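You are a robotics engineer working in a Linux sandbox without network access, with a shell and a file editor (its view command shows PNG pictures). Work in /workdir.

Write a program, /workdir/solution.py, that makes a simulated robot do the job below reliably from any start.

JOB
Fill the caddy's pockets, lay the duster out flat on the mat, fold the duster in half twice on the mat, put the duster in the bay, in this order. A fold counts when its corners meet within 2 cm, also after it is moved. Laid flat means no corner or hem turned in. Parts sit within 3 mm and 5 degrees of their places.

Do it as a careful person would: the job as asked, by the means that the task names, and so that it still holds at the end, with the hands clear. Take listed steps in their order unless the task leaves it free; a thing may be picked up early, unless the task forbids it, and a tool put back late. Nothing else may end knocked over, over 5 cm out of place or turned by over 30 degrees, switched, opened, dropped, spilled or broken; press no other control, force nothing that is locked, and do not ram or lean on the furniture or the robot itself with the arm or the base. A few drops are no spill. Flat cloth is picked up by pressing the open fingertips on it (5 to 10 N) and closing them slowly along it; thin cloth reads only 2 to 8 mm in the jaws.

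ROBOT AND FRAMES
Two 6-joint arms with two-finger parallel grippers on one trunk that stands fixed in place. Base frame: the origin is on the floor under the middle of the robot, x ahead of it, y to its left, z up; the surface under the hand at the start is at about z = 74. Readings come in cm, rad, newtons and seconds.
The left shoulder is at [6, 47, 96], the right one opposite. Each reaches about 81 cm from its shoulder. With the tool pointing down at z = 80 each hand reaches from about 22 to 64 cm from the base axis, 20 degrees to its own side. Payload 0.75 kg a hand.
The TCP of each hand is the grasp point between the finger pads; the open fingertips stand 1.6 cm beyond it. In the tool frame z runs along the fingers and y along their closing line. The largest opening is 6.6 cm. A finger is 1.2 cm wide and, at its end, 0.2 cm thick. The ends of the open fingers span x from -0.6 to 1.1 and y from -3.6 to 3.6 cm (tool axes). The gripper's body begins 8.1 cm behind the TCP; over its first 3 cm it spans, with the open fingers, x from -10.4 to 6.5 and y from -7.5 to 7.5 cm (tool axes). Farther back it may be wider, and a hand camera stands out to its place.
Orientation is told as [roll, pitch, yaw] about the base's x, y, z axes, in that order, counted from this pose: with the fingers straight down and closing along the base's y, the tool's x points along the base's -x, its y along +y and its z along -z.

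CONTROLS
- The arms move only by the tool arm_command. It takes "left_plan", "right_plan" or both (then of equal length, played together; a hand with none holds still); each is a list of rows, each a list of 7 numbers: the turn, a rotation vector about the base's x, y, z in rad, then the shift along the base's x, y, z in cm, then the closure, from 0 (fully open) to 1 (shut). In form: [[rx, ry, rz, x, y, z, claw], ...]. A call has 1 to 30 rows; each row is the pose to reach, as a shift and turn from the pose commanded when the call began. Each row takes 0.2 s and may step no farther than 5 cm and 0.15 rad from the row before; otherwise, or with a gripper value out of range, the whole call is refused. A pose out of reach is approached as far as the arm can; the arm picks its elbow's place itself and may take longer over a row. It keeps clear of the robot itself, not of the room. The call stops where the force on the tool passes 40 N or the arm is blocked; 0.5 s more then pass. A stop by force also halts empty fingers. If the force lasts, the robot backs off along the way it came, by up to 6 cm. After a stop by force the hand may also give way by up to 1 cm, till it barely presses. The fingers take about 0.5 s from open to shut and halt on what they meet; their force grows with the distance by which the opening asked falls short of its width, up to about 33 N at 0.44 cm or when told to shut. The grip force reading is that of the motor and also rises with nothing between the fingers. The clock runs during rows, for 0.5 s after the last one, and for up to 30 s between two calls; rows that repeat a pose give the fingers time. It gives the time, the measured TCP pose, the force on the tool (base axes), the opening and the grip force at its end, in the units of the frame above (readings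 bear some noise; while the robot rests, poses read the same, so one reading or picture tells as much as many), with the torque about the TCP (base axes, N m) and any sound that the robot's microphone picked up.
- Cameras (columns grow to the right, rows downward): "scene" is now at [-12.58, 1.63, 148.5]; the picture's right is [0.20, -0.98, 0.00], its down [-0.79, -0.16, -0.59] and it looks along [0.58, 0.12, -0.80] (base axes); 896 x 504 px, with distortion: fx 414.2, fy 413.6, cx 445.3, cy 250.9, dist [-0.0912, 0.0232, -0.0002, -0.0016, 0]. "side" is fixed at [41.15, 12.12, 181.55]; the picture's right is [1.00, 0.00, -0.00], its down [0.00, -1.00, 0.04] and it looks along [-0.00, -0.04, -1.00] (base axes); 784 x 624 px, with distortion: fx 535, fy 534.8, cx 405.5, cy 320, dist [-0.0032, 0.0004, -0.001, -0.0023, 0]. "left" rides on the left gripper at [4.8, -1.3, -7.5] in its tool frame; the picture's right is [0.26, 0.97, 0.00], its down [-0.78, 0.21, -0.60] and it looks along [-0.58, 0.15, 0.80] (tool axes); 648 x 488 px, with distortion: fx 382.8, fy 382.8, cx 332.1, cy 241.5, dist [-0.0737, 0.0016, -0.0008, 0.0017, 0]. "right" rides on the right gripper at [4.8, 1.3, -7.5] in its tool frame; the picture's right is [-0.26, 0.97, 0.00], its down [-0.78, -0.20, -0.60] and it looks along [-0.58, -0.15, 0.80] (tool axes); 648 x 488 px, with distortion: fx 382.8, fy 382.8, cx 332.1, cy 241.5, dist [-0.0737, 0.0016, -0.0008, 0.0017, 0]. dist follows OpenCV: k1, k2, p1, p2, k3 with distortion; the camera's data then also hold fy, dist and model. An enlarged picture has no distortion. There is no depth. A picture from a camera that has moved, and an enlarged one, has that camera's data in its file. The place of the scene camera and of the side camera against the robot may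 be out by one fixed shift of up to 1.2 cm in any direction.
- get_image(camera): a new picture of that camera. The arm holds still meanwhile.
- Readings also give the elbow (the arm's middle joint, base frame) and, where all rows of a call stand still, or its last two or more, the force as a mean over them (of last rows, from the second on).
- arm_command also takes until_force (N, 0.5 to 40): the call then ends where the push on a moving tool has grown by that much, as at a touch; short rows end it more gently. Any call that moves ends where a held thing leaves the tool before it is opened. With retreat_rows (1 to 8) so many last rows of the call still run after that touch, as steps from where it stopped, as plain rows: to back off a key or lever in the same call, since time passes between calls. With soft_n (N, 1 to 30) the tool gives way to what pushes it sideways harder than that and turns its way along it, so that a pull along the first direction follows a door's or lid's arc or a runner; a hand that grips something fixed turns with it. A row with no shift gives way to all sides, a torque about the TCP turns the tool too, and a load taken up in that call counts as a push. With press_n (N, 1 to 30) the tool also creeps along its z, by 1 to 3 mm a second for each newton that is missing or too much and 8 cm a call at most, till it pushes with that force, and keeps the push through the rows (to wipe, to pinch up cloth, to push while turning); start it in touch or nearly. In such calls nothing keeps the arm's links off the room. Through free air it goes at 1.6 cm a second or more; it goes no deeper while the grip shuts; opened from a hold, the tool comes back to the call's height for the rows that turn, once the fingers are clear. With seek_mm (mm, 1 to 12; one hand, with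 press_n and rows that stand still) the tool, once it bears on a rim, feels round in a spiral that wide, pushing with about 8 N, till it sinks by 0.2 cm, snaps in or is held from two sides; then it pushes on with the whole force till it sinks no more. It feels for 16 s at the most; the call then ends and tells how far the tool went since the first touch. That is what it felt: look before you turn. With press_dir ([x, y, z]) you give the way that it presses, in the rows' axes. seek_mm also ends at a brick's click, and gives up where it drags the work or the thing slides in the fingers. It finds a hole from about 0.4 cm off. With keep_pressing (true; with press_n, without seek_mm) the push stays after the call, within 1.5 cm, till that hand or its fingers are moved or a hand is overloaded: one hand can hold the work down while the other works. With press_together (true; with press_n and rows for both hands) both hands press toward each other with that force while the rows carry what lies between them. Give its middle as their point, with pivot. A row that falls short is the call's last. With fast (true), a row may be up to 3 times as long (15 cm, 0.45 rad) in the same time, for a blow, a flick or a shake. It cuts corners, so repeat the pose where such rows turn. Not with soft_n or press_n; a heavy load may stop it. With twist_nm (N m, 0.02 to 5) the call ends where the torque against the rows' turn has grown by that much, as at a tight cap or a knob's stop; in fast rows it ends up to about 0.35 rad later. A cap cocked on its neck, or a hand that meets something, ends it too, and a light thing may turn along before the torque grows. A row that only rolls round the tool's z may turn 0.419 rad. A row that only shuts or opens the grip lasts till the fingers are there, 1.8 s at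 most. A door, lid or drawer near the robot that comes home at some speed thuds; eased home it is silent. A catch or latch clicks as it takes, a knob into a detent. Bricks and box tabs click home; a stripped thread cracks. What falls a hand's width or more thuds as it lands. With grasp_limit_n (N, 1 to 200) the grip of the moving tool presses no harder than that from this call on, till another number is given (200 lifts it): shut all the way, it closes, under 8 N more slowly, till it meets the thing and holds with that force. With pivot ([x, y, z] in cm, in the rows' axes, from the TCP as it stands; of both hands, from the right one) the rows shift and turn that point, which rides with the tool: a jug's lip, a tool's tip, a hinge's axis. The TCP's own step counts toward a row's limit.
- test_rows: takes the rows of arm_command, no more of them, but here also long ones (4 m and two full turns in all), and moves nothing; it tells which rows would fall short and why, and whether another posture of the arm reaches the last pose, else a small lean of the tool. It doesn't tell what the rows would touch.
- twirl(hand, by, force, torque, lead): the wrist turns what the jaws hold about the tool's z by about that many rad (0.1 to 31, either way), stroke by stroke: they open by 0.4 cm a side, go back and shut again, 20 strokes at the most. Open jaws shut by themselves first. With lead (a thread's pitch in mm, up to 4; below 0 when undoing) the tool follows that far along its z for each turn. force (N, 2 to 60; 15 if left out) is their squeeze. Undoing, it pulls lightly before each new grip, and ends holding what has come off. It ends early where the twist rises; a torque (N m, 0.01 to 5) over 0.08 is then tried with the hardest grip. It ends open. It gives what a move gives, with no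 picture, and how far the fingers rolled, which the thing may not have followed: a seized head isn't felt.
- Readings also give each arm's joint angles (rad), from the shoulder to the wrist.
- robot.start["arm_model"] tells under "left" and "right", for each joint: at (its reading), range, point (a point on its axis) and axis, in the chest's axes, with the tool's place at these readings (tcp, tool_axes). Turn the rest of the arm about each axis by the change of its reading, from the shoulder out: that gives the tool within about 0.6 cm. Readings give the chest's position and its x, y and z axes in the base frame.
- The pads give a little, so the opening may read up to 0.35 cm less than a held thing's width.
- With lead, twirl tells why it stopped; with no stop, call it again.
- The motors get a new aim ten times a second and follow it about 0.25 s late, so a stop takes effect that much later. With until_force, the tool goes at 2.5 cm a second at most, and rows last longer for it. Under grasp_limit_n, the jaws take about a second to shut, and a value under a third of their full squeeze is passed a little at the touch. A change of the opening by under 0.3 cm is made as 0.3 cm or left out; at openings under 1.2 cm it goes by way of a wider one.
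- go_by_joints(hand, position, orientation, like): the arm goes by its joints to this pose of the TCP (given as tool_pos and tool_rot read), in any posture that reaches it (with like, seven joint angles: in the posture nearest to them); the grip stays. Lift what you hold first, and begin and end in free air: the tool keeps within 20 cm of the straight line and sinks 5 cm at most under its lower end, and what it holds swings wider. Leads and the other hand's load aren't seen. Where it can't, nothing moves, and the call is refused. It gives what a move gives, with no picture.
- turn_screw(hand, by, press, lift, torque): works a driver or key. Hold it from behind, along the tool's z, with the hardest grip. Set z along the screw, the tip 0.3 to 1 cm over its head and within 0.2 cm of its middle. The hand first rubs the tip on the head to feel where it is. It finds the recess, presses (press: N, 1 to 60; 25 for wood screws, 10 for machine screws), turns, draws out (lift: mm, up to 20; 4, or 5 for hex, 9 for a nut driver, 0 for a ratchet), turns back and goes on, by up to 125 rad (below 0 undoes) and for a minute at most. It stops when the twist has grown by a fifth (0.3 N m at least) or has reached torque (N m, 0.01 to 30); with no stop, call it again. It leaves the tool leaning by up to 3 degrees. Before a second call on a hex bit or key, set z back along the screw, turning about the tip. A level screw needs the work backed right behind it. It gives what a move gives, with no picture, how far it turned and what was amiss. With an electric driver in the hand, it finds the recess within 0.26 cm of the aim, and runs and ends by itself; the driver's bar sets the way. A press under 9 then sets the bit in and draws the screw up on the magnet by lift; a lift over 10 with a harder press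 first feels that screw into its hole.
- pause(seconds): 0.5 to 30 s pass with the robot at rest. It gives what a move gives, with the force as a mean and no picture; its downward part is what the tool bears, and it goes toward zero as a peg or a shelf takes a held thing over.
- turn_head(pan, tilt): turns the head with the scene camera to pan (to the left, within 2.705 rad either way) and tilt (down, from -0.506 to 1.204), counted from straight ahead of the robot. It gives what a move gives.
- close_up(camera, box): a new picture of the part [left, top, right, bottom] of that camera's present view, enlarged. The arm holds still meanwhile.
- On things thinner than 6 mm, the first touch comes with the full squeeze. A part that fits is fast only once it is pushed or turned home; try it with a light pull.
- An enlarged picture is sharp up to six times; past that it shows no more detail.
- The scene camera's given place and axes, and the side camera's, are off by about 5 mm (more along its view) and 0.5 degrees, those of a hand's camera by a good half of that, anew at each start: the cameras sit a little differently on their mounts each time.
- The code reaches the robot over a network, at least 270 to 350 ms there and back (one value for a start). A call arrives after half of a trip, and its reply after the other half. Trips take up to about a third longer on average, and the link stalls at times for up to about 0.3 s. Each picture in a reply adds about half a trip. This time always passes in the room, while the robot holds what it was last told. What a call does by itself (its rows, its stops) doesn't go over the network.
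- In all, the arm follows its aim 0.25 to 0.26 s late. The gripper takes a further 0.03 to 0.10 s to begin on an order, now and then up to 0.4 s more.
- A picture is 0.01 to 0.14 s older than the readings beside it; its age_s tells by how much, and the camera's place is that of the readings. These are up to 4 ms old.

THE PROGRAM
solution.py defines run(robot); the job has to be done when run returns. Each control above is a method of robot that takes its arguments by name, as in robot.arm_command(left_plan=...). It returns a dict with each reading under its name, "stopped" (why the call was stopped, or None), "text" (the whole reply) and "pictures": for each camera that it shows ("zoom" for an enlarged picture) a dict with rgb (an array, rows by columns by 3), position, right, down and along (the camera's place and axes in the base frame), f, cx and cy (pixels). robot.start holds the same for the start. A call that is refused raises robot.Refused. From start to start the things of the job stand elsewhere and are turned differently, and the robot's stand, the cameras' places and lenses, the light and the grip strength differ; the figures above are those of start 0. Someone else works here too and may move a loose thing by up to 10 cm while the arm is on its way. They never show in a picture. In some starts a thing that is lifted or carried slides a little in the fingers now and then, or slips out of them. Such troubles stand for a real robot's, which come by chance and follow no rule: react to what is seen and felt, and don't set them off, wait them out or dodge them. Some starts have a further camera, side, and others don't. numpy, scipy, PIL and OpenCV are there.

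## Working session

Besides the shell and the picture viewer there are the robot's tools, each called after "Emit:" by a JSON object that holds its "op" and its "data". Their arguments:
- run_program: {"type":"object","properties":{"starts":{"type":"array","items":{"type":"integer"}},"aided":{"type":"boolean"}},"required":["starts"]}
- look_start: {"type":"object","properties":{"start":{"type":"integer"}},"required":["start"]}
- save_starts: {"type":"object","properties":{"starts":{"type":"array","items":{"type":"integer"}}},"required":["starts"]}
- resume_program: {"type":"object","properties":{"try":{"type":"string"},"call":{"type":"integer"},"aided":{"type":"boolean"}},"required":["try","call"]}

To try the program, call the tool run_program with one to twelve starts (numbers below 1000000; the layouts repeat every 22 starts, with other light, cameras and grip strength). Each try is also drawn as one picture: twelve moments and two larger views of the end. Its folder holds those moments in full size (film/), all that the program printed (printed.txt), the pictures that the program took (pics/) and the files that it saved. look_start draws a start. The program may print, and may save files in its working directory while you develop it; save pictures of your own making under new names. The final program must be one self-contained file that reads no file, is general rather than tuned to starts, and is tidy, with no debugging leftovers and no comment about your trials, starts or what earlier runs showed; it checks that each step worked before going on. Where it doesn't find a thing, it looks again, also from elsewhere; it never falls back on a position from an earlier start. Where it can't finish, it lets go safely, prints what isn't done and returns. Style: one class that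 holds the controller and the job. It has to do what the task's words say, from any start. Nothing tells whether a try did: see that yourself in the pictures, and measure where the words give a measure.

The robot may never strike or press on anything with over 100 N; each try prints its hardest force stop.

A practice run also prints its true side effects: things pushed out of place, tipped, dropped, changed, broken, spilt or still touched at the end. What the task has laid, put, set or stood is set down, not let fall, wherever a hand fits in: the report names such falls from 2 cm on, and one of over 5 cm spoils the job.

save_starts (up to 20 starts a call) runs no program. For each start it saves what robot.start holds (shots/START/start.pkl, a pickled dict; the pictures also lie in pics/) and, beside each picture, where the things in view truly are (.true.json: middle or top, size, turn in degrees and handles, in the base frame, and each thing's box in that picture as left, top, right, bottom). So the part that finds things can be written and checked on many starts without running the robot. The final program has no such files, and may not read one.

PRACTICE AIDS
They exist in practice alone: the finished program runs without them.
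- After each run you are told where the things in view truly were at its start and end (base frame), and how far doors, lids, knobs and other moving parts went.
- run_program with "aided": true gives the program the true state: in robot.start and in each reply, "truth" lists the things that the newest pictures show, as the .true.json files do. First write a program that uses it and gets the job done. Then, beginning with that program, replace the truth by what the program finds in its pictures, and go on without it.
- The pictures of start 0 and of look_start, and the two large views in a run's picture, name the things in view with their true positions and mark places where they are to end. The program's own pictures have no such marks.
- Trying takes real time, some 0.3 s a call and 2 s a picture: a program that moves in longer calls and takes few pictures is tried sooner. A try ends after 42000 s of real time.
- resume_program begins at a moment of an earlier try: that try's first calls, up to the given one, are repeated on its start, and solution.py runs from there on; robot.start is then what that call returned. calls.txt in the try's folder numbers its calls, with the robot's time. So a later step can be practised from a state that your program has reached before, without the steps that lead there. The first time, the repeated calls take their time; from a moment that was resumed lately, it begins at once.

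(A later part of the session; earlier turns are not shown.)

Emit:
{"op": "run_program", "data": {"starts": [9,10,11,13,16,19], "aided": true}}

```text
start 9: the program ran to its end; ended at 130 s after 65 calls; force stops 0; side effects: sk cloth is still touched; picture: runs/008_start9/film.png
truly, at the start (base frame, cm): lens cleaner bottle middle [56.5, -36.7, 78.8], turned 165.0 degrees; pocket line tester middle [27.2, -33.4, 77.4], turned 69.0 degrees; pocket torch middle [35.5, -31.1, 77.8], turned 45.0 degrees; fuse case middle [42.3, -34.2, 75.8], turned 6.0 degrees; spare lock relay middle [41.6, -25.8, 75.9], turned 62.0 degrees; spare push switch middle [48.1, -28.5, 75.8], turned -164.0 degrees; small screw pot middle [50.2, -36.2, 76.0], turned -158.0 degrees; duster middle [39.4, 13.9, 75.5], its own corners [[44.1, 20.2, 74.1], [40.2, 14.9, 74.1], [29.0, 5.1, 74.1], [29.5, 14.5, 74.1]], 28% lying open; mat top [39.6, -6.0, 74.0], turned -90.0 degrees; bay top [45.6, -52.5, 74.4], turned -90.0 degrees; service caddy middle [38.8, -52.5, 75.2], turned -90.0 degrees; leaflet middle [74.3, -35.7, 87.3], turned -87.0 degrees
truly, at the end (base frame, cm): lens cleaner bottle middle [56.5, -36.7, 78.8], turned 165.0 degrees; pocket line tester middle [27.2, -33.4, 77.4], turned 69.0 degrees; pocket torch middle [35.5, -31.1, 77.8], turned 45.0 degrees; fuse case middle [42.3, -34.2, 75.8], turned 6.0 degrees; spare lock relay middle [41.6, -25.8, 75.9], turned 62.0 degrees; spare push switch middle [48.1, -28.5, 75.8], turned -164.0 degrees; small screw pot middle [50.2, -36.2, 76.0], turned -158.0 degrees; duster middle [36.8, 18.1, 74.7], its own corners [[47.1, 7.0, 74.6], [33.7, 6.0, 74.9], [35.8, 21.7, 76.4], [26.7, 23.9, 74.4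]], 32% lying open; mat top [39.6, -6.0, 74.0], turned -90.0 degrees; bay top [45.6, -52.5, 74.4], turned -90.0 degrees; product box middle [80.6, 32.0, 77.0], turned -86.0 degrees; sealed screw tub middle [81.6, 16.0, 77.2], turned -93.0 degrees
EXC

start 10: the program ran to its end; ended at 145 s after 71 calls; force stops 0; side effects: sk cloth is still touched; picture: runs/008_start10/film.png
truly, at the start (base frame, cm): lens cleaner bottle middle [61.5, -38.7, 78.8], turned 29.0 degrees; pocket line tester middle [45.7, -34.6, 77.4], turned -109.0 degrees; pocket torch middle [37.1, -32.2, 77.8], turned -14.0 degrees; fuse case middle [31.1, -37.2, 75.8], turned 63.0 degrees; spare lock relay middle [45.7, -40.9, 75.9], turned -56.0 degrees; spare push switch middle [55.4, -42.5, 75.8], turned -163.0 degrees; small screw pot middle [39.2, -42.2, 76.0], turned -98.0 degrees; duster middle [38.5, 9.7, 75.9], its own corners [[43.8, 17.6, 74.1], [40.8, 9.6, 74.1], [26.8, 6.2, 74.1], [40.3, 2.4, 75.1]], 24% lying open; mat top [44.6, -11.0, 74.0], turned -90.0 degrees; bay top [50.6, -57.5, 74.4], turned -90.0 degrees; service caddy middle [43.8, -57.5, 75.2], turned -90.0 degrees
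truly, at the end (base frame, cm): lens cleaner bottle middle [61.5, -38.7, 78.8], turned 29.0 degrees; pocket line tester middle [45.7, -34.6, 77.4], turned -109.0 degrees; pocket torch middle [37.1, -32.2, 77.8], turned -14.0 degrees; fuse case middle [31.1, -37.2, 75.8], turned 63.0 degrees; spare lock relay middle [45.7, -40.9, 75.9], turned -56.0 degrees; spare push switch middle [55.4, -42.5, 75.8], turned -163.0 degrees; small screw pot middle [39.2, -42.2, 76.0], turned -98.0 degrees; duster middle [39.8, 14.4, 75.9], its own corners [[50.4, 2.1, 74.1], [37.3, 11.3, 74.1], [32.1, 26.3, 74.1], [35.4, 14.5, 76.8]], 33% lying open; mat top [44.6, -11.0, 74.0], turned -90.0 degrees; sealed screw tub middle [86.6, 11.0, 77.2], turned -93.0 degrees
EXC

start 11: the program ran to its end; ended at 144 s after 68 calls; force stops 0; side effects: none; picture: runs/008_start11/film.png
truly, at the start (base frame, cm): lens cleaner bottle middle [52.9, -33.0, 78.8], turned -82.0 degrees; pocket line tester middle [62.5, -37.3, 77.4], turned 138.0 degrees; pocket torch middle [45.5, -42.7, 77.8], turned -114.0 degrees; fuse case middle [38.9, -41.5, 75.8], turned -76.0 degrees; spare lock relay middle [36.7, -32.0, 75.9], turned -160.0 degrees; spare push switch middle [51.2, -42.2, 75.8], turned -40.0 degrees; small screw pot middle [28.0, -35.2, 76.0], turned -100.0 degrees; duster middle [40.7, 12.4, 75.7], its own corners [[41.3, 20.7, 74.1], [41.4, 12.7, 74.1], [39.2, -1.1, 74.1], [45.5, 12.8, 78.3]], 23% lying open; mat top [44.6, -11.0, 74.0], turned -90.0 degrees; bay top [50.6, -57.5, 74.4], turned -90.0 degrees; service caddy middle [43.8, -57.5, 75.2], turned -90.0 degrees
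truly, at the end (base frame, cm): lens cleaner bottle middle [52.9, -33.0, 78.8], turned -82.0 degrees; pocket line tester middle [62.5, -37.3, 77.4], turned 138.0 degrees; pocket torch middle [45.5, -42.7, 77.8], turned -114.0 degrees; fuse case middle [38.9, -41.5, 75.8], turned -76.0 degrees; spare lock relay middle [36.7, -32.0, 75.9], turned -160.0 degrees; spare push switch middle [51.2, -42.2, 75.8], turned -40.0 degrees; small screw pot middle [28.0, -35.2, 76.0], turned -100.0 degrees; duster middle [30.1, 0.6, 75.2], its own corners [[31.8, -16.5, 74.1], [44.7, -2.2, 74.3], [31.6, 11.0, 78.9], [32.3, 7.6, 74.1]], 41% lying open; mat top [44.6, -11.0, 74.0], turned -90.0 degrees; bay top [50.6, -57.5, 74.4], turned -90.0 degrees; service caddy middle [43.8, -57.5, 75.2], turned -90.0 degrees

start 13: the program ran to its end; ended at 150 s after 74 calls; force stops 0; side effects: none; picture: runs/008_start13/film.png
truly, at the start (base frame, cm): lens cleaner bottle middle [37.5, -38.2, 78.8], turned -21.0 degrees; pocket line tester middle [43.2, -41.3, 77.4], turned -94.0 degrees; pocket torch middle [62.9, -43.1, 77.8], turned -32.0 degrees; fuse case middle [31.1, -31.7, 75.8], turned 34.0 degrees; spare lock relay middle [45.8, -33.5, 75.9], turned 110.0 degrees; spare push switch middle [60.8, -34.4, 75.8], turned -40.0 degrees; small screw pot middle [27.8, -39.3, 76.0], turned -7.0 degrees; duster middle [50.4, 15.9, 75.9], its own corners [[53.9, 23.5, 74.1], [53.9, 15.9, 74.1], [42.9, 4.3, 74.1], [55.6, 15.5, 74.6]], 24% lying open; mat top [44.6, -11.0, 74.0], turned -90.0 degrees; bay top [50.6, -57.5, 74.4], turned -90.0 degrees; service caddy middle [43.8, -57.5, 75.2], turned -90.0 degrees
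truly, at the end (base frame, cm): lens cleaner bottle middle [37.5, -38.2, 78.8], turned -21.0 degrees; pocket line tester middle [43.2, -41.3, 77.4], turned -94.0 degrees; pocket torch middle [62.9, -43.1, 77.8], turned -32.0 degrees; fuse case middle [31.1, -31.7, 75.8], turned 34.0 degrees; spare lock relay middle [45.8, -33.5, 75.9], turned 110.0 degrees; spare push switch middle [60.8, -34.4, 75.8], turned -40.0 degrees; small screw pot middle [27.8, -39.3, 76.0], turned -7.0 degrees; duster middle [36.8, -3.0, 74.3], its own corners [[29.4, -19.6, 74.4], [52.5, -14.9, 74.1], [48.3, 14.0, 74.1], [25.0, 6.6, 74.1]], 86% lying open; mat top [44.6, -11.0, 74.0], turned -90.0 degrees; bay top [50.6, -57.5, 74.4], turned -90.0 degrees; service caddy middle [43.8, -57.5, 75.2], turned -90.0 degrees

start 16: the program ran to its end; ended at 146 s after 75 calls; force stops 0; side effects: sk cloth is still touched; picture: runs/008_start16/film.png
truly, at the start (base frame, cm): lens cleaner bottle middle [29.9, -28.0, 78.8], turned -121.0 degrees; pocket line tester middle [24.9, -36.0, 77.4], turned 55.0 degrees; pocket torch middle [54.7, -33.1, 77.8], turned -50.0 degrees; fuse case middle [22.1, -28.8, 75.8], turned 62.0 degrees; spare lock relay middle [42.2, -36.0, 75.9], turned -58.0 degrees; spare push switch middle [48.0, -27.8, 75.8], turned 69.0 degrees; small screw pot middle [41.6, -26.9, 76.1], turned -113.0 degrees; duster middle [43.1, 17.9, 75.9], its own corners [[47.3, 25.4, 74.1], [42.8, 18.2, 74.1], [32.7, 9.8, 74.1], [48.9, 13.4, 74.1]], 24% lying open; mat top [39.6, -6.0, 74.0], turned -90.0 degrees; bay top [45.6, -52.5, 74.4], turned -90.0 degrees; service caddy middle [38.8, -52.5, 75.2], turned -90.0 degrees
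truly, at the end (base frame, cm): lens cleaner bottle middle [29.9, -28.0, 78.8], turned -121.0 degrees; pocket line tester middle [24.9, -36.0, 77.4], turned 55.0 degrees; pocket torch middle [54.7, -33.1, 77.8], turned -50.0 degrees; fuse case middle [22.1, -28.8, 75.8], turned 62.0 degrees; spare lock relay middle [42.2, -36.0, 75.9], turned -58.0 degrees; spare push switch middle [48.0, -27.8, 75.8], turned 69.0 degrees; small screw pot middle [41.6, -26.9, 76.1], turned -113.0 degrees; duster middle [48.9, 3.4, 75.0], its own corners [[36.5, -8.2, 74.1], [51.1, -9.0, 74.1], [54.6, 4.0, 76.2], [46.8, 12.7, 74.1]], 47% lying open; mat top [39.6, -6.0, 74.0], turned -90.0 degrees; bay top [45.6, -52.5, 74.4], turned -90.0 degrees; leaflet middle [74.8, -25.9, 87.3], turned -88.0 degrees; sealed screw tub middle [81.6, 16.0, 77.2], turned -93.0 degrees; product box middle [80.6, 32.0, 77.0], turned -86.0 degrees
EXC

start 19: the program ran to its end; ended at 156 s after 68 calls; force stops 0; side effects: none; picture: runs/008_start19/film.png
truly, at the start (base frame, cm): lens cleaner bottle middle [48.2, -26.8, 78.8], turned -78.0 degrees; pocket line tester middle [58.1, -34.8, 77.4], turned -50.0 degrees; pocket torch middle [25.1, -37.3, 77.8], turned -61.0 degrees; fuse case middle [26.7, -26.5, 75.8], turned -90.0 degrees; spare lock relay middle [32.0, -32.7, 75.9], turned -41.0 degrees; spare push switch middle [25.8, -32.1, 75.8], turned -52.0 degrees; small screw pot middle [40.0, -33.8, 76.0], turned -48.0 degrees; duster middle [42.5, 11.9, 75.8], its own corners [[41.7, 21.5, 74.1], [45.6, 11.9, 74.1], [39.5, -1.9, 74.1], [49.7, 12.2, 74.1]], 27% lying open; mat top [39.6, -6.0, 74.0], turned -90.0 degrees; bay top [45.6, -52.5, 74.4],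 turned -90.0 degrees; service caddy middle [38.8, -52.5, 75.2], turned -90.0 degrees; leaflet middle [73.1, -24.1, 87.3], turned -88.0 degrees
truly, at the end (base frame, cm): lens cleaner bottle middle [48.2, -26.8, 78.8], turned -78.0 degrees; pocket line tester middle [58.1, -34.8, 77.4], turned -50.0 degrees; pocket torch middle [25.1, -37.3, 77.8], turned -61.0 degrees; fuse case middle [26.7, -26.5, 75.8], turned -90.0 degrees; spare lock relay middle [32.0, -32.7, 75.9], turned -41.0 degrees; spare push switch middle [25.8, -32.1, 75.8], turned -52.0 degrees; small screw pot middle [40.0, -33.8, 76.0], turned -48.0 degrees; duster middle [35.8, -2.6, 74.3], its own corners [[22.4, -17.0, 75.6], [48.8, -13.8, 74.1], [49.2, 2.5, 74.9], [21.5, 10.1, 76.3]], 81% lying open; mat top [39.6, -6.0, 74.0], turned -90.0 degrees; bay top [45.6, -52.5, 74.4], turned -90.0 degrees; service caddy middle [38.8, -52.5, 75.2], turned -90.0 degrees
```

```bash
cd /workdir; ls; ls src dev runs; cat solution.py; cat dev/cl.py; cat dev/dbg.py
```

```text
cache
dev
pics
runs
shots
solution.py
src
start0
v
dev:
__pycache__
build.py
cal.pkl
cl.py
dbg.py
job.py
lib.py
multi.py
sheet.py
t1.py
t2.py
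t3.py
t4.py
t5.py
t6.py
t7.py
vis0.py

runs:
003_start0
004_start0
005_start10
005_start13
005_start16
005_start9
006_start14
006_start16
006_start9
007_start0
007_start10
007_start16
007_start18
008_start10
008_start11
008_start13
008_start16
008_start19
008_start9

src:
a_geom.py
d_ctrl.py
import sys; sys.path.insert(0,'/workdir/dev')
from cl import *
def body(j):
    setup(j); j.scene(box(j.truth['duster']['centre'],20))
    C=j.dus(); cen=j.to_table(j.truth['duster']['centre']); mat=j.mat.centre
    A=C[2]; u=unit((cen-A)[:2]); yaw=j.face(L,A,heading(u))
    j.tryp(L,A[:2]+4.5*u,yaw,u,gap=4.)
    yaw=-1.2
    j.carry({L:[(j.tip(L),15,j.face(L,A,heading(u))),([38,2],41,yaw),([38,-14],39,yaw)]}); j.scene(np.vstack([box([38,-14],14),box([38,-14],14,45.)])); j.dus('hang')
    j.carry({L:[([38,-11],32,yaw),([38,6],15,yaw),([38,20],5,yaw),([38,25],1.,yaw)]}); 
    j.top([38,6]); C=j.dus('trail'); P0=j.tip(L)
    ic=int(np.argmax(norm(C-P0))); Cc=C[ic]; u=unit((P0-Cc)[:2]); yr=j.face(R_,Cc,heading(u))
    j.tryp(R_,Cc[:2]+2.3*u,yr,u)
    w=norm(P0-j.tip(R_)); j.note('w',w); Y={L:-1.3,R_:1.3}
    j.carry({h:[(j.tip(h),10,yaw if h==L else yr),([30,SIDE[h]*w/2],28,Y[h])] for h in SIDE}); j.show('up',L,R_)
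    j.scene(np.vstack([box([30,0],22),box([30,0],22,30.)])); j.dus('stretched')
    j.carry({h:[([32,SIDE[h]*w/2],20,Y[h]),([46,SIDE[h]*w/2],6,Y[h]),([54,SIDE[h]*w/2],1,Y[h])] for h in SIDE})
    j.letgo(L); j.top([43,0]); C=j.dus('double'); j.scene(box([43,0],22))
    o=[i for i in range(4) if (i-ic)%2]; ib=min(o,key=lambda i:C[i][0]); B=C[ib]; cen=j.to_table(j.truth['duster']['centre']); u=unit((cen-B)[:2]); yl=j.face(L,B,heading(u))
    j.tryp(L,B[:2]+2.3*u,yl,u)
    w=24.5; cy=np.clip(0,mat[1]-3,mat[1]+3); Y={L:-0.8,R_:0.8}; x0=mat[0]-15
    j.carry({h:[(j.tip(h),12,yl if h==L else 1.3),([x0+26,cy+SIDE[h]*w/2],32,Y[h])] for h in SIDE}); j.show('up',L,R_)
    j.scene(np.vstack([box([x0+26,cy],20),box([x0+26,cy],20,33.)])); j.dus('edge')
    j.carry({h:[([x0+x,cy+SIDE[h]*w/2],z,Y[h]) for x,z in((30,27),(28,23),(16,11),(6,4),(0,1))] for h in SIDE})
    j.letgo(L,R_); j.park(L,R_); j.top(mat); j.dus('flat'); j.scene(box(mat,21)); j.save()
run=guarded(Cl,body)
from dbg import *
TIPV=np.array([0.3,0,1.65])
class Cl(Dbg):
    def tip(s,h): p,R=s.pose(h); return p+R@TIPV
    def face(s,h,p,yaw):
        az=heading(at_height(p,0.)-s.arms[h].shoulder); return az+wrap(yaw-az,np.pi)
    def tp(s,h,xy,z,yaw,least=0.):
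        "pose with the finger tips at xy,z"
        t=at_height(xy,float(z))
        for lean in np.arange(least,1.45,.03):
            R=tool_axes(yaw,lean)
            if reaches(s.arms[h],t-R@TIPV,R): return t-R@TIPV,R
        best=min(np.arange(0,1.3,.05),key=lambda l:norm(t-21.6*tool_axes(yaw,l)[:,2]-s.arms[h].shoulder)+30*max(0,.3-inverse(s.arms[h],t-1.6*tool_axes(yaw,l)[:,2],tool_axes(yaw,l))[4]))
        s.note('  NOREACH',h,t,yaw); R=tool_axes(yaw,best); return t-R@TIPV,R
    def pinch(s,spots,gap=3.0,press=1.1,clear=7.,pics=False,steps=None):
        "spots: {hand:(xy,yaw)}"
        T={}
        for h,(xy,yaw) in spots.items():
            T[h]=s.tp(h,xy,0.15,yaw)
        s.travel({h:[(np.r_[s.goal(h)[0][:2],max(s.goal(h)[0][2],p[2]+clear)],None),(p+clear*UP,R,gap),(p+1.2*UP,R)] for h,(p,R) in T.items()},rest=1)
        s.travel({h:[(s.goal(h)[0]+(p-s.pose(h)[0])-press*UP,R@s.pose(h)[1].T@s.goal(h)[1])] for h,(p,R) in T.items()},speed=5,rest=1)
        for h in T: s.note('  down',h[0],'err',s.pose(h)[0]-T[h][0],np.degrees(T[h][1].T@turn_of(s.pose(h)[1]@T[h][1].T)),'F',s.state[h+'_wrist_force'])
        if pics: [s.glance(h) for h in T]
        steps=steps or list(np.linspace(gap,1.5,max(2,int((gap-1.5)/.7)+1))[1:])+[0.]
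        s.travel({h:[(None,None,g) for g in steps] for h in T},rest=1)
        s.show('  pinch',*T)
        if pics: [s.glance(h) for h in T]
        return {h:s.opening(h)>0.08 for h in T}
    def tryp(s,h,xy,yaw,u,**k):
        for i in range(3):
            if s.pinch({h:(xy+0.7*i*u,yaw)},**k)[h]: return True
            s.glance(h); s.letgo(h,up=4)
        raise RuntimeError('pinch failed')
    def letgo(s,*hs,gap=2.6,up=7):
        s.travel({h:[(None,None,gap)] for h in hs},rest=1)
        s.travel({h:[(s.goal(h)[0]+up*UP,None)] for h in hs})
    def carry(s,pts,speed=14,**k):
        "pts {hand:[(xy,z,yaw[,least])]}"
        return s.travel({h:[s.tp(h,*p) for p in P] for h,P in pts.items()},speed=speed,**k)
    def top(s,c,r=22): return s.side(box(c,r))
import sys,time,pickle,os
from job import *
np.set_printoptions(precision=2, suppress=True, linewidth=200)
cv2.setNumThreads(1)
class Dbg(CaddyJob):
    def __init__(s,robot):
        s.out=open('log.txt','w'); s.n=0; s.t0=time.time(); s.truth={}; s.log=[]; s.tag=None
        st=robot.start
        if 'arm_model' not in st:
            s.robot=robot; return
        s.keep(st); super().__init__(robot)
    def keep(s,r):
        for t in r.get('truth') or []: s.truth[t['name']]=t
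    def call(s,c,**k):
        r=super().call(c,**k); s.n+=1; s.keep(r)
        if r.get('stopped') and 'until_force' not in k: s.note('   STOPPED '+str(r['stopped']))
        if c in('get_image','close_up'):
            P=next(iter(r['pictures'].values()))
            s.log.append(dict(n=s.n,cam=k['camera'],tag=s.tag,pic={a:b for a,b in P.items() if a!='rgb'},read={a:b for a,b in s.state.items() if a not in('pictures','text','truth')},truth=dict(s.truth),fix=s.scene_fix,arms={h:Bag(**vars(a)) for h,a in s.arms.items()},mat=s.mat,gap=dict(s.gap)))
            pickle.dump(s.log,open('log.pkl','wb'))
        return r
    def note(s,*a): print(f"[{s.n}|p{len(s.log)}|t{s.state['t']:.0f}|r{time.time()-s.t0:.0f}]",*a,file=s.out,flush=True)
    def show(s,tag,*hs):
        s.note(tag,*(f"{h[0]}: p={s.pose(h)[0]} e={s.pose(h)[0]-s.goal(h)[0]} F={s.state[h+'_wrist_force']} o={s.opening(h)} g={s.state[h+'_grasp_force']}" for h in hs))
    def side(s,pts):
        w=s.frame['side']; px=project(w,pts).reshape(-1,2); size=np.array(w.rgb.shape[1::-1])
        lo=np.clip(px.min(0),0,size-40); hi=np.clip(px.max(0),lo+39,size)
        return s.grab('side',[int(v) for v in np.r_[lo,hi]])
    def save(s,name=None):
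        d={k:v for k,v in vars(s).items() if k not in('robot','out','log','shots')}
        pickle.dump(d,open(name or f'state{s.n}.pkl','wb')); s.note('saved state')
    def restore(s,name):
        st=s.robot.start; vars(s).update(pickle.load(open(name,'rb'))); s.t0=time.time(); s.shots={h:[] for h in SIDE}
    def off(s):
        "table frame minus true frame, at the mat"
        return np.r_[s.mat.centre-np.array(s.truth['mat']['top'][:2]),0]
    def to_table(s,P):
        P=np.array(P,float); m=np.array(s.truth['mat']['top']); return (P-m)@about_z(s.mat.yaw).T+at_height(s.mat.centre,0.)
    def dus(s,tag=''):
        d=s.truth['duster']; s.note('duster',tag,d['own_corners'],'open',d['lies_open'],'top',d['top_z']); return s.to_table(d['own_corners'])
def box(c,r,h=0.):
    return at_height(np.array(c)[:2]+r*np.array([[1,1],[1,-1],[-1,1],[-1,-1.]]),h)
def loadlog(run):
    import glob
    run=sorted(glob.glob(f'/workdir/runs/{run}' if 'start' in run else f'/workdir/runs/{run}*'))[0]
    log=pickle.load(open(run+'/log.pkl','rb')); fs=[f for f in sorted(glob.glob(run+'/pics/*.png'),key=lambda f:int(os.path.basename(f).split('_')[0])) if not os.path.basename(f).startswith('000')]
    for e,f in zip(log,fs): e['file']=f
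    return log
def getview(e):
    v=view_of({**e['pic'],'rgb':cv2.imread(e['file'])[:,:,::-1].copy()}); h=e['cam']
    if h=='scene': return posed(v,v.place+e['fix'][1],e['fix'][0]@v.axes)
    if h=='side': return v
    return hand_view(e['arms'][h],Bag(view=v,reading=getread(e,h)))
def getread(e,h): return np.array(e['read'][h+'_tool_pos']),Rotation.from_euler('xyz',e['read'][h+'_tool_rot']).as_matrix()@DOWNWARD
def getpose(e,h): return true_pose(e['arms'][h],*getread(e,h))
def totable(e,P):
    m=np.array(e['truth']['mat']['top']); return (np.array(P,float)-m)@about_z(e['mat'].yaw).T+at_height(e['mat'].centre,0.)
L,R_=LEFT,RIGHT
def start_no(): 
    import re
    return int(re.search(r'start(\d+)',os.getcwd()).group(1))
def setup(j):
    f=f'/workdir/cache/{start_no()}.pkl'; os.makedirs('/workdir/cache',exist_ok=True)
    j.park(L,R_)
    if os.path.exists(f):
        j.mat,j.scene_fix,errs,j.frame['scene']=pickle.load(open(f,'rb')); j.call('turn_head',pan=-0.1,tilt=0.9)
        for h in SIDE: j.arms[h].errors=errs[h]
    else:
        assert j.find_table()
        for h in (R_,L):
            j.tag='cal'; ok=j.calibrate(h); a=j.arms[h].errors
            j.note(h,ok,len(j.shots[h]),'%.2f'%j.refit_arm(h),np.degrees(a[:6]),a[6:12],np.degrees(a[12:])); j.park(h)
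        j.frame['scene'].maps.clear()
        pickle.dump((j.mat,j.scene_fix,{h:j.arms[h].errors for h in SIDE},j.frame['scene']),open(f,'wb'))
    j.tag=None
def guarded(cls,body):
    def run(robot):
        import traceback
        j=cls(robot)
        try: body(j)
        except Exception: traceback.print_exc(file=j.out); j.out.flush(); print('EXC')
    return run
```

```bash
cd /workdir; cat src/a_geom.py
```

```text
"""Fill the service caddy, then lay the duster flat, fold it twice and stow it in the bay.

Lengths are in cm and angles in rad. All places are told in a table frame: the base frame as the
scene camera sees it once that camera has been levelled on the cutting mat. Each arm is calibrated
into the same frame from its hand camera's pictures of the mat.
"""
from types import SimpleNamespace as Bag

import cv2
import numpy as np
from scipy import ndimage
from scipy.optimize import least_squares
from scipy.spatial.transform import Rotation

LEFT, RIGHT = "left", "right"
SIDE = {LEFT: 1.0, RIGHT: -1.0}
UP = np.array([0.0, 0.0, 1.0])
TABLE = 74.0
DOWNWARD = np.diag([-1.0, 1.0, -1.0])
FULL_GAP = 6.59
TIP = 1.6
ROW_TIME = 0.2
MAT_HALF, MAT_CELL = 18.5, 37.0 / 8.5


# ---------------------------------------------------------------- geometry

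def turn(vector):
    return cv2.Rodrigues(np.asarray(vector, float))[0]


def turn_of(matrix):
    return Rotation.from_matrix(matrix).as_rotvec()


def about_y(angle):
    c, s = np.cos(angle), np.sin(angle)
    return np.array([[c, 0, s], [0, 1, 0], [-s, 0, c]])


def about_z(angle):
    c, s = np.cos(angle), np.sin(angle)
    return np.array([[c, -s, 0], [s, c, 0], [0, 0, 1]])


def wrap(angle, period=2 * np.pi):
    return (angle + period / 2) % period - period / 2


def norm(vectors):
    return np.linalg.norm(vectors, axis=-1)


def unit(vectors):
    vectors = np.asarray(vectors, float)
    return vectors / np.maximum(norm(vectors), 1e-9)[..., None]


def heading(vector):
    return float(np.arctan2(vector[1], vector[0]))


def toward(angle):
    return np.array([np.cos(angle), np.sin(angle)])


def across(vectors):
    """The plane vectors turned a quarter to the left."""
    vectors = np.asarray(vectors, float)
    return np.stack([-vectors[..., 1], vectors[..., 0]], -1)


def at_height(points, height):
    """The plane points raised to this height over the table."""
    points = np.asarray(points, float)[..., :2]
    return np.concatenate([points, np.broadcast_to(TABLE + height, points.shape[:-1])[..., None]], -1)


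def tool_axes(yaw, lean=0.0):
    """A tool that faces yaw, closes level and across it, and leans its fingers forward."""
    return about_z(yaw) @ about_y(np.pi - lean)


# ---------------------------------------------------------------- kinematics

def arm_shape(model, chest, side):
    """Link lengths of an arm, with room for the errors that the calibration finds."""
    point, tcp = np.array(model["point"]), np.array(model["tcp"])
    upper = point[3] - point[1]
    slope = np.arctan2(upper[:2] @ toward(-side * model["at"][0]), upper[2])
    return Bag(side=side, shoulder=point[1] + chest, upper=norm(upper), crank=slope - model["at"][1],
               fore=norm(point[5] - point[3]), hand=norm(tcp - point[5]),
               limits=np.delete(np.array(model["range"]), 2, 0), errors=np.zeros(15))


def forward(arm, q):
    swing, elbow = about_z(-arm.side * q[0]), q[1] + q[2]
    axes = swing @ about_y(elbow) @ about_z(-arm.side * q[3]) @ about_y(q[4]) @ about_z(-arm.side * q[5])
    wrist = (arm.upper * about_y(q[1] + arm.crank) + arm.fore * about_y(elbow))[:, 2]
    return arm.shoulder + swing @ wrist + arm.hand * axes[:, 2], axes


def inverse(arm, place, axes):
    """Joint angles with the elbow up and the wrist bent down; a stretched arm if out of reach."""
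    wrist = place - arm.hand * axes[:, 2] - arm.shoulder
    span = min(norm(wrist), arm.upper + arm.fore - 1e-3)
    slope = np.arctan2(norm(wrist[:2]), wrist[2])
    up = np.arccos(np.clip((arm.upper ** 2 + span ** 2 - arm.fore ** 2) / (2 * arm.upper * span), -1, 1))
    down = np.arccos(np.clip((arm.fore ** 2 + span ** 2 - arm.upper ** 2) / (2 * arm.fore * span), -1, 1))
    rest = (about_z(heading(wrist)) @ about_y(slope + down)).T @ axes
    return np.array([-arm.side * heading(wrist), slope - up - arm.crank, up + down + arm.crank,
                     -arm.side * np.arctan2(rest[1, 2], rest[0, 2]), np.arccos(np.clip(rest[2, 2], -1, 1)),
                     -arm.side * np.arctan2(rest[2, 1], -rest[2, 0])])


def true_pose(arm, place, axes, errors=None):
    """Where the tool really is when the motors read this pose."""
    errors = arm.errors if errors is None else errors
    place, axes = forward(arm, inverse(arm, place, axes) + errors[:6])
    return place + errors[6:9], axes


def motor_pose(arm, place, axes):
    """What the motors must read for the tool to be really at this pose."""
    return forward(arm, inverse(arm, place - arm.errors[6:9], axes) - arm.errors[:6])


def reaches(arm, place, axes, spare=1.2):
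    """Whether the arm takes this pose clear of its limits and of a straight wrist."""
    place = np.asarray(place, float)
    if norm(place - arm.hand * axes[:, 2] - arm.shoulder) > arm.upper + arm.fore - spare:
        return False
    q = inverse(arm, place, axes)
    inside = np.all(q > arm.limits[:, 0] + 0.15) and np.all(q < arm.limits[:, 1] - 0.15)
    return bool(inside and q[4] > 0.25 and abs(q[3]) < 1.9)


def rows_between(starts, ends, stride, twist, least):
    """Even steps from one (place, axes, gap) of each hand to another, none longer than given."""
    legs = {hand: (np.asarray(ends[hand][0]) - place, turn_of(ends[hand][1] @ axes.T), ends[hand][2] - gap)
            for hand, (place, axes, gap) in starts.items()}
    count = max(max(norm(shift) / stride, norm(angle) / twist, least) for shift, angle, _ in legs.values())
    count = int(np.ceil(count - 1e-6))
    return [{hand: (starts[hand][0] + part * shift, turn(part * angle) @ starts[hand][1], starts[hand][2] + part * widen)
             for hand, (shift, angle, widen) in legs.items()} for part in np.arange(1, count + 1) / count]


# ---------------------------------------------------------------- cameras

def view_of(picture):
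    u, _, vt = np.linalg.svd(np.stack([picture["right"], picture["down"], picture["along"]], 1))
    return Bag(rgb=picture["rgb"], axes=u @ vt, place=np.array(picture["position"], float),
               focal=np.array([picture["f"], picture.get("fy", picture["f"])], float),
               centre=np.array([picture["cx"], picture["cy"]], float),
               dist=np.array(picture.get("dist", np.zeros(5)), float), maps={})


def posed(view, place, axes):
    return Bag(**{**vars(view), "place": place, "axes": axes})


def nudged(view, change, pivot):
    """The view turned by change[:3] about the pivot, then shifted by change[3:]."""
    rotation = turn(change[:3])
    return posed(view, pivot + rotation @ (view.place - pivot) + change[3:], rotation @ view.axes)


def project(view, points):
    local = (np.asarray(points, float) - view.place) @ view.axes
    x, y = np.moveaxis(local[..., :2] / np.maximum(local[..., 2:], 1e-3), -1, 0)
    k1, k2, p1, p2, k3 = view.dist
    r2 = np.minimum(x * x + y * y, 2.5)
    gain = 1 + r2 * (k1 + r2 * (k2 + r2 * k3))
    bent = [x * gain + 2 * p1 * x * y + p2 * (r2 + 2 * x * x), y * gain + p1 * (r2 + 2 * y * y) + 2 * p2 * x * y]
    return np.stack(bent, -1) * view.focal + view.centre


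def rays(view, pixels):
    plain = (np.asarray(pixels, float) - view.centre) / view.focal
    if view.dist.any() and plain.size:
        plain = cv2.undistortPoints(plain.reshape(-1, 1, 2), np.eye(3), view.dist).reshape(plain.shape)
    return np.concatenate([plain, np.ones(plain.shape[:-1] + (1,))], -1) @ view.axes.T


def on_level(view, pixels, height=0.0):
    """Where the pixels' rays meet the level plane at this height over the table."""
    ray = rays(view, pixels)
    return view.place + ray * ((TABLE + height - view.place[2]) / np.minimum(ray[..., 2], -0.02))[..., None]


def in_picture(view, pixels, margin=3):
    size = np.array(view.rgb.shape[1::-1])
    return np.all((pixels > margin) & (pixels < size - 1 - margin), -1)


def sample(image, pixels, outside=np.nan):
    flat = np.asarray(pixels, np.float32).reshape(-1, 2)
    grid = np.concatenate([flat, np.zeros((1000 - len(flat) % 1000, 2), np.float32)]).reshape(-1, 1000, 2)
    values = cv2.remap(image.astype(np.float32, copy=False), grid, None, cv2.INTER_LINEAR,
                       borderMode=cv2.BORDER_CONSTANT, borderValue=(outside,) * 4)
    return values.reshape((-1,) + image.shape[2:])[:len(flat)].reshape(np.shape(pixels)[:-1] + image.shape[2:])


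def colours(view):
    """Smoothed colour, hue (degrees), saturation and value of a view, and its plainest masks."""
    if not view.maps:
        smooth = cv2.GaussianBlur(view.rgb.astype(np.float32), (0, 0), 0.8)
        hue, sat, val = cv2.split(cv2.cvtColor(smooth, cv2.COLOR_RGB2HSV))
        view.maps.update(smooth=smooth, hue=hue, sat=sat, val=val,
                         green=(hue > 115) & (hue < 180) & (sat > 0.3) & (val > 35),
                         pale=(sat < 0.2) & (val > 95))
    return Bag(**view.maps)


def peak_offsets(score, steps, least):
    """For each row of scores, the place of its peak between the steps, and whether it is one."""
    score = np.nan_to_num(score)
    best = score.argmax(1)
    good = (score.max(1) > least) & (best > 0) & (best < len(steps) - 1)
    best = np.clip(best, 1, len(steps) - 2)
    before, top, after = (score[np.arange(len(best)), best + k] for k in (-1, 0, 1))
    shift = 0.5 * (before - after) / np.minimum(before - 2 * top + after, -1e-6)
    return steps[best] + np.clip(shift, -1, 1) * (steps[1] - steps[0]), good


def profiles(view, image, points, tangents, steps):
    """Cuts through the image across model edges: their pixels, normals (to the left) and values."""
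    pixels = project(view, points)
    along = unit(project(view, points + 0.05 * tangents) - pixels)
    normals = -across(along)
    cuts = pixels[:, None] + steps[None, :, None] * normals[:, None]
    return pixels, normals, np.mean([sample(image, cuts + k * along[:, None]) for k in (-1.5, 0, 1.5)], 0)


def misfit(view, match):
    return np.sum((project(view, match.points) - match.pixels) * match.normals, -1)


# ---------------------------------------------------------------- the mat

def mat_lines(mat):
    """Points on the mat's grid lines and on its rim, their tangents, and which lie on the grid."""
    run = np.arange(-17.0, 17.1, 0.85)
    free = run[np.abs(wrap(run, MAT_CELL)) > 0.4]
    lines = [(k * MAT_CELL, free, side) for k in range(-4, 5) for side in (0, 1)]
    lines += [(MAT_HALF, run, side) for side in range(4)]
    points, tangents, grid = [], [], []
    for offset, stops, side in lines:
        out = toward(mat.yaw + side * np.pi / 2)
        points.append(at_height(mat.centre + offset * out - stops[:, None] * across(out), 0.0))
        tangents.append(np.tile(np.r_[-across(out), 0], (len(stops), 1)))
        grid.append(np.full(len(stops), offset < MAT_HALF))
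    return np.vstack(points), np.vstack(tangents), np.concatenate(grid)


def match_mat(view, mat, reach):
    points, tangents, grid = mat_lines(mat)
    seen = in_picture(view, project(view, points)) & ((points - view.place) @ view.axes[:, 2] > 3)
    maps, steps = colours(view), np.arange(-reach - 3, reach + 3.1, 0.5)
    pixels, normals, cut = profiles(view, np.dstack([maps.smooth[..., 0], maps.green]),
                                    points[seen], tangents[seen], steps)
    red, green = cut[..., 0], cut[..., 1]
    inner, middle, outer = red[:, :-12], red[:, 6:-6], red[:, 12:]
    line = (middle - (inner + outer) / 2) * (middle > np.maximum(inner, outer)) * (green[:, 12:] > 0.9)
    rim = (red[:, 8:-4] - red[:, 4:-8]) / 4 * (green[:, 12:] < 0.1)
    offsets, good = peak_offsets(np.where(grid[seen, None], line, rim) * (green[:, :-12] > 0.9), steps[6:-6], 3.5)
    return Bag(points=points[seen][good], normals=normals[good],
               pixels=(pixels + offsets[:, None] * normals)[good])


def mat_votes(view, stride):
    """Sparse pixels that show mat (+1) or bare table (-1)."""
    maps = colours(view)
    green = cv2.morphologyEx(maps.green.astype(np.uint8), cv2.MORPH_OPEN, np.ones((5, 5), np.uint8))
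    votes = (green * 1.0 - maps.pale)[::stride, ::stride]
    rows, columns = np.nonzero(votes)
    return np.stack([columns, rows], -1) * float(stride), votes[rows, columns]


def mat_overlap(spots, votes, centre, yaw, softness):
    local = (spots[:, :2] - centre) @ about_z(yaw)[:2, :2]
    wrong = np.minimum((MAT_HALF - np.abs(local).max(1)) * votes, 0)
    return np.sqrt(np.log1p((wrong / softness) ** 2))


def find_mat(view):
    """The mat's centre and yaw as this view shows them, or None."""
    pixels, votes = mat_votes(view, 3)
    spots = on_level(view, pixels)
    near = norm(spots[:, :2]) < 110
    if np.sum(votes[near] > 0) < 150:
        return None
    guess = np.r_[np.median(spots[near & (votes > 0), :2], 0), 0.0]
    near &= norm(spots[:, :2] - guess[:2]) < 36
    fits = []
    for guess[2] in (-0.5, 0.0, 0.5):
        fit = least_squares(lambda a: mat_overlap(spots[near], votes[near], a[:2], a[2], 2.0), guess)
        fits.append(least_squares(lambda a: mat_overlap(spots[near], votes[near], a[:2], a[2], 0.4), fit.x))
    best = min(fits, key=lambda fit: fit.cost).x
    return Bag(centre=best[:2], yaw=wrap(best[2], np.pi / 2))


def align_to_mat(view, mat, pivot, rough):
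    """The view moved till it agrees with the mat, with the edge matches that bear it out, or None."""
    if rough:
        pixels, votes = mat_votes(view, 8)
        change = np.zeros(6)
        for softness in (1.0, 0.3):
            change = least_squares(lambda a: np.r_[
                mat_overlap(on_level(nudged(view, a, pivot), pixels), votes, mat.centre, mat.yaw, softness),
                a[:3] / 0.03, a[3:] / 0.2], change, max_nfev=25).x
        view = nudged(view, change, pivot)
    for reach in (13, 6, 3):
        match = match_mat(view, mat, reach)
        if len(match.points) < 80:
            return None
        fit = least_squares(lambda a: np.r_[misfit(nudged(view, a, pivot), match), 3 * a[:3], 0.1 * a[3:]],
                            np.zeros(6), loss="cauchy", f_scale=reach / 6)
        view = nudged(view, fit.x, pivot)
    good = np.abs(misfit(view, match)) < 0.7
    if good.mean() < 0.7 or good.sum() < 80:
        return None
    return view, Bag(**{key: value[good] for key, value in vars(match).items()})


def hand_view(arm, shot, errors=None):
    """A hand camera's picture with the place that the camera really had."""
    errors = arm.errors if errors is None else errors
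    place, axes = true_pose(arm, *shot.reading, errors)
    mount = shot.reading[1].T @ (shot.view.place - shot.reading[0]) + errors[9:12]
    return posed(shot.view, place + axes @ mount, axes @ turn(errors[12:]) @ shot.reading[1].T @ shot.view.axes)
```

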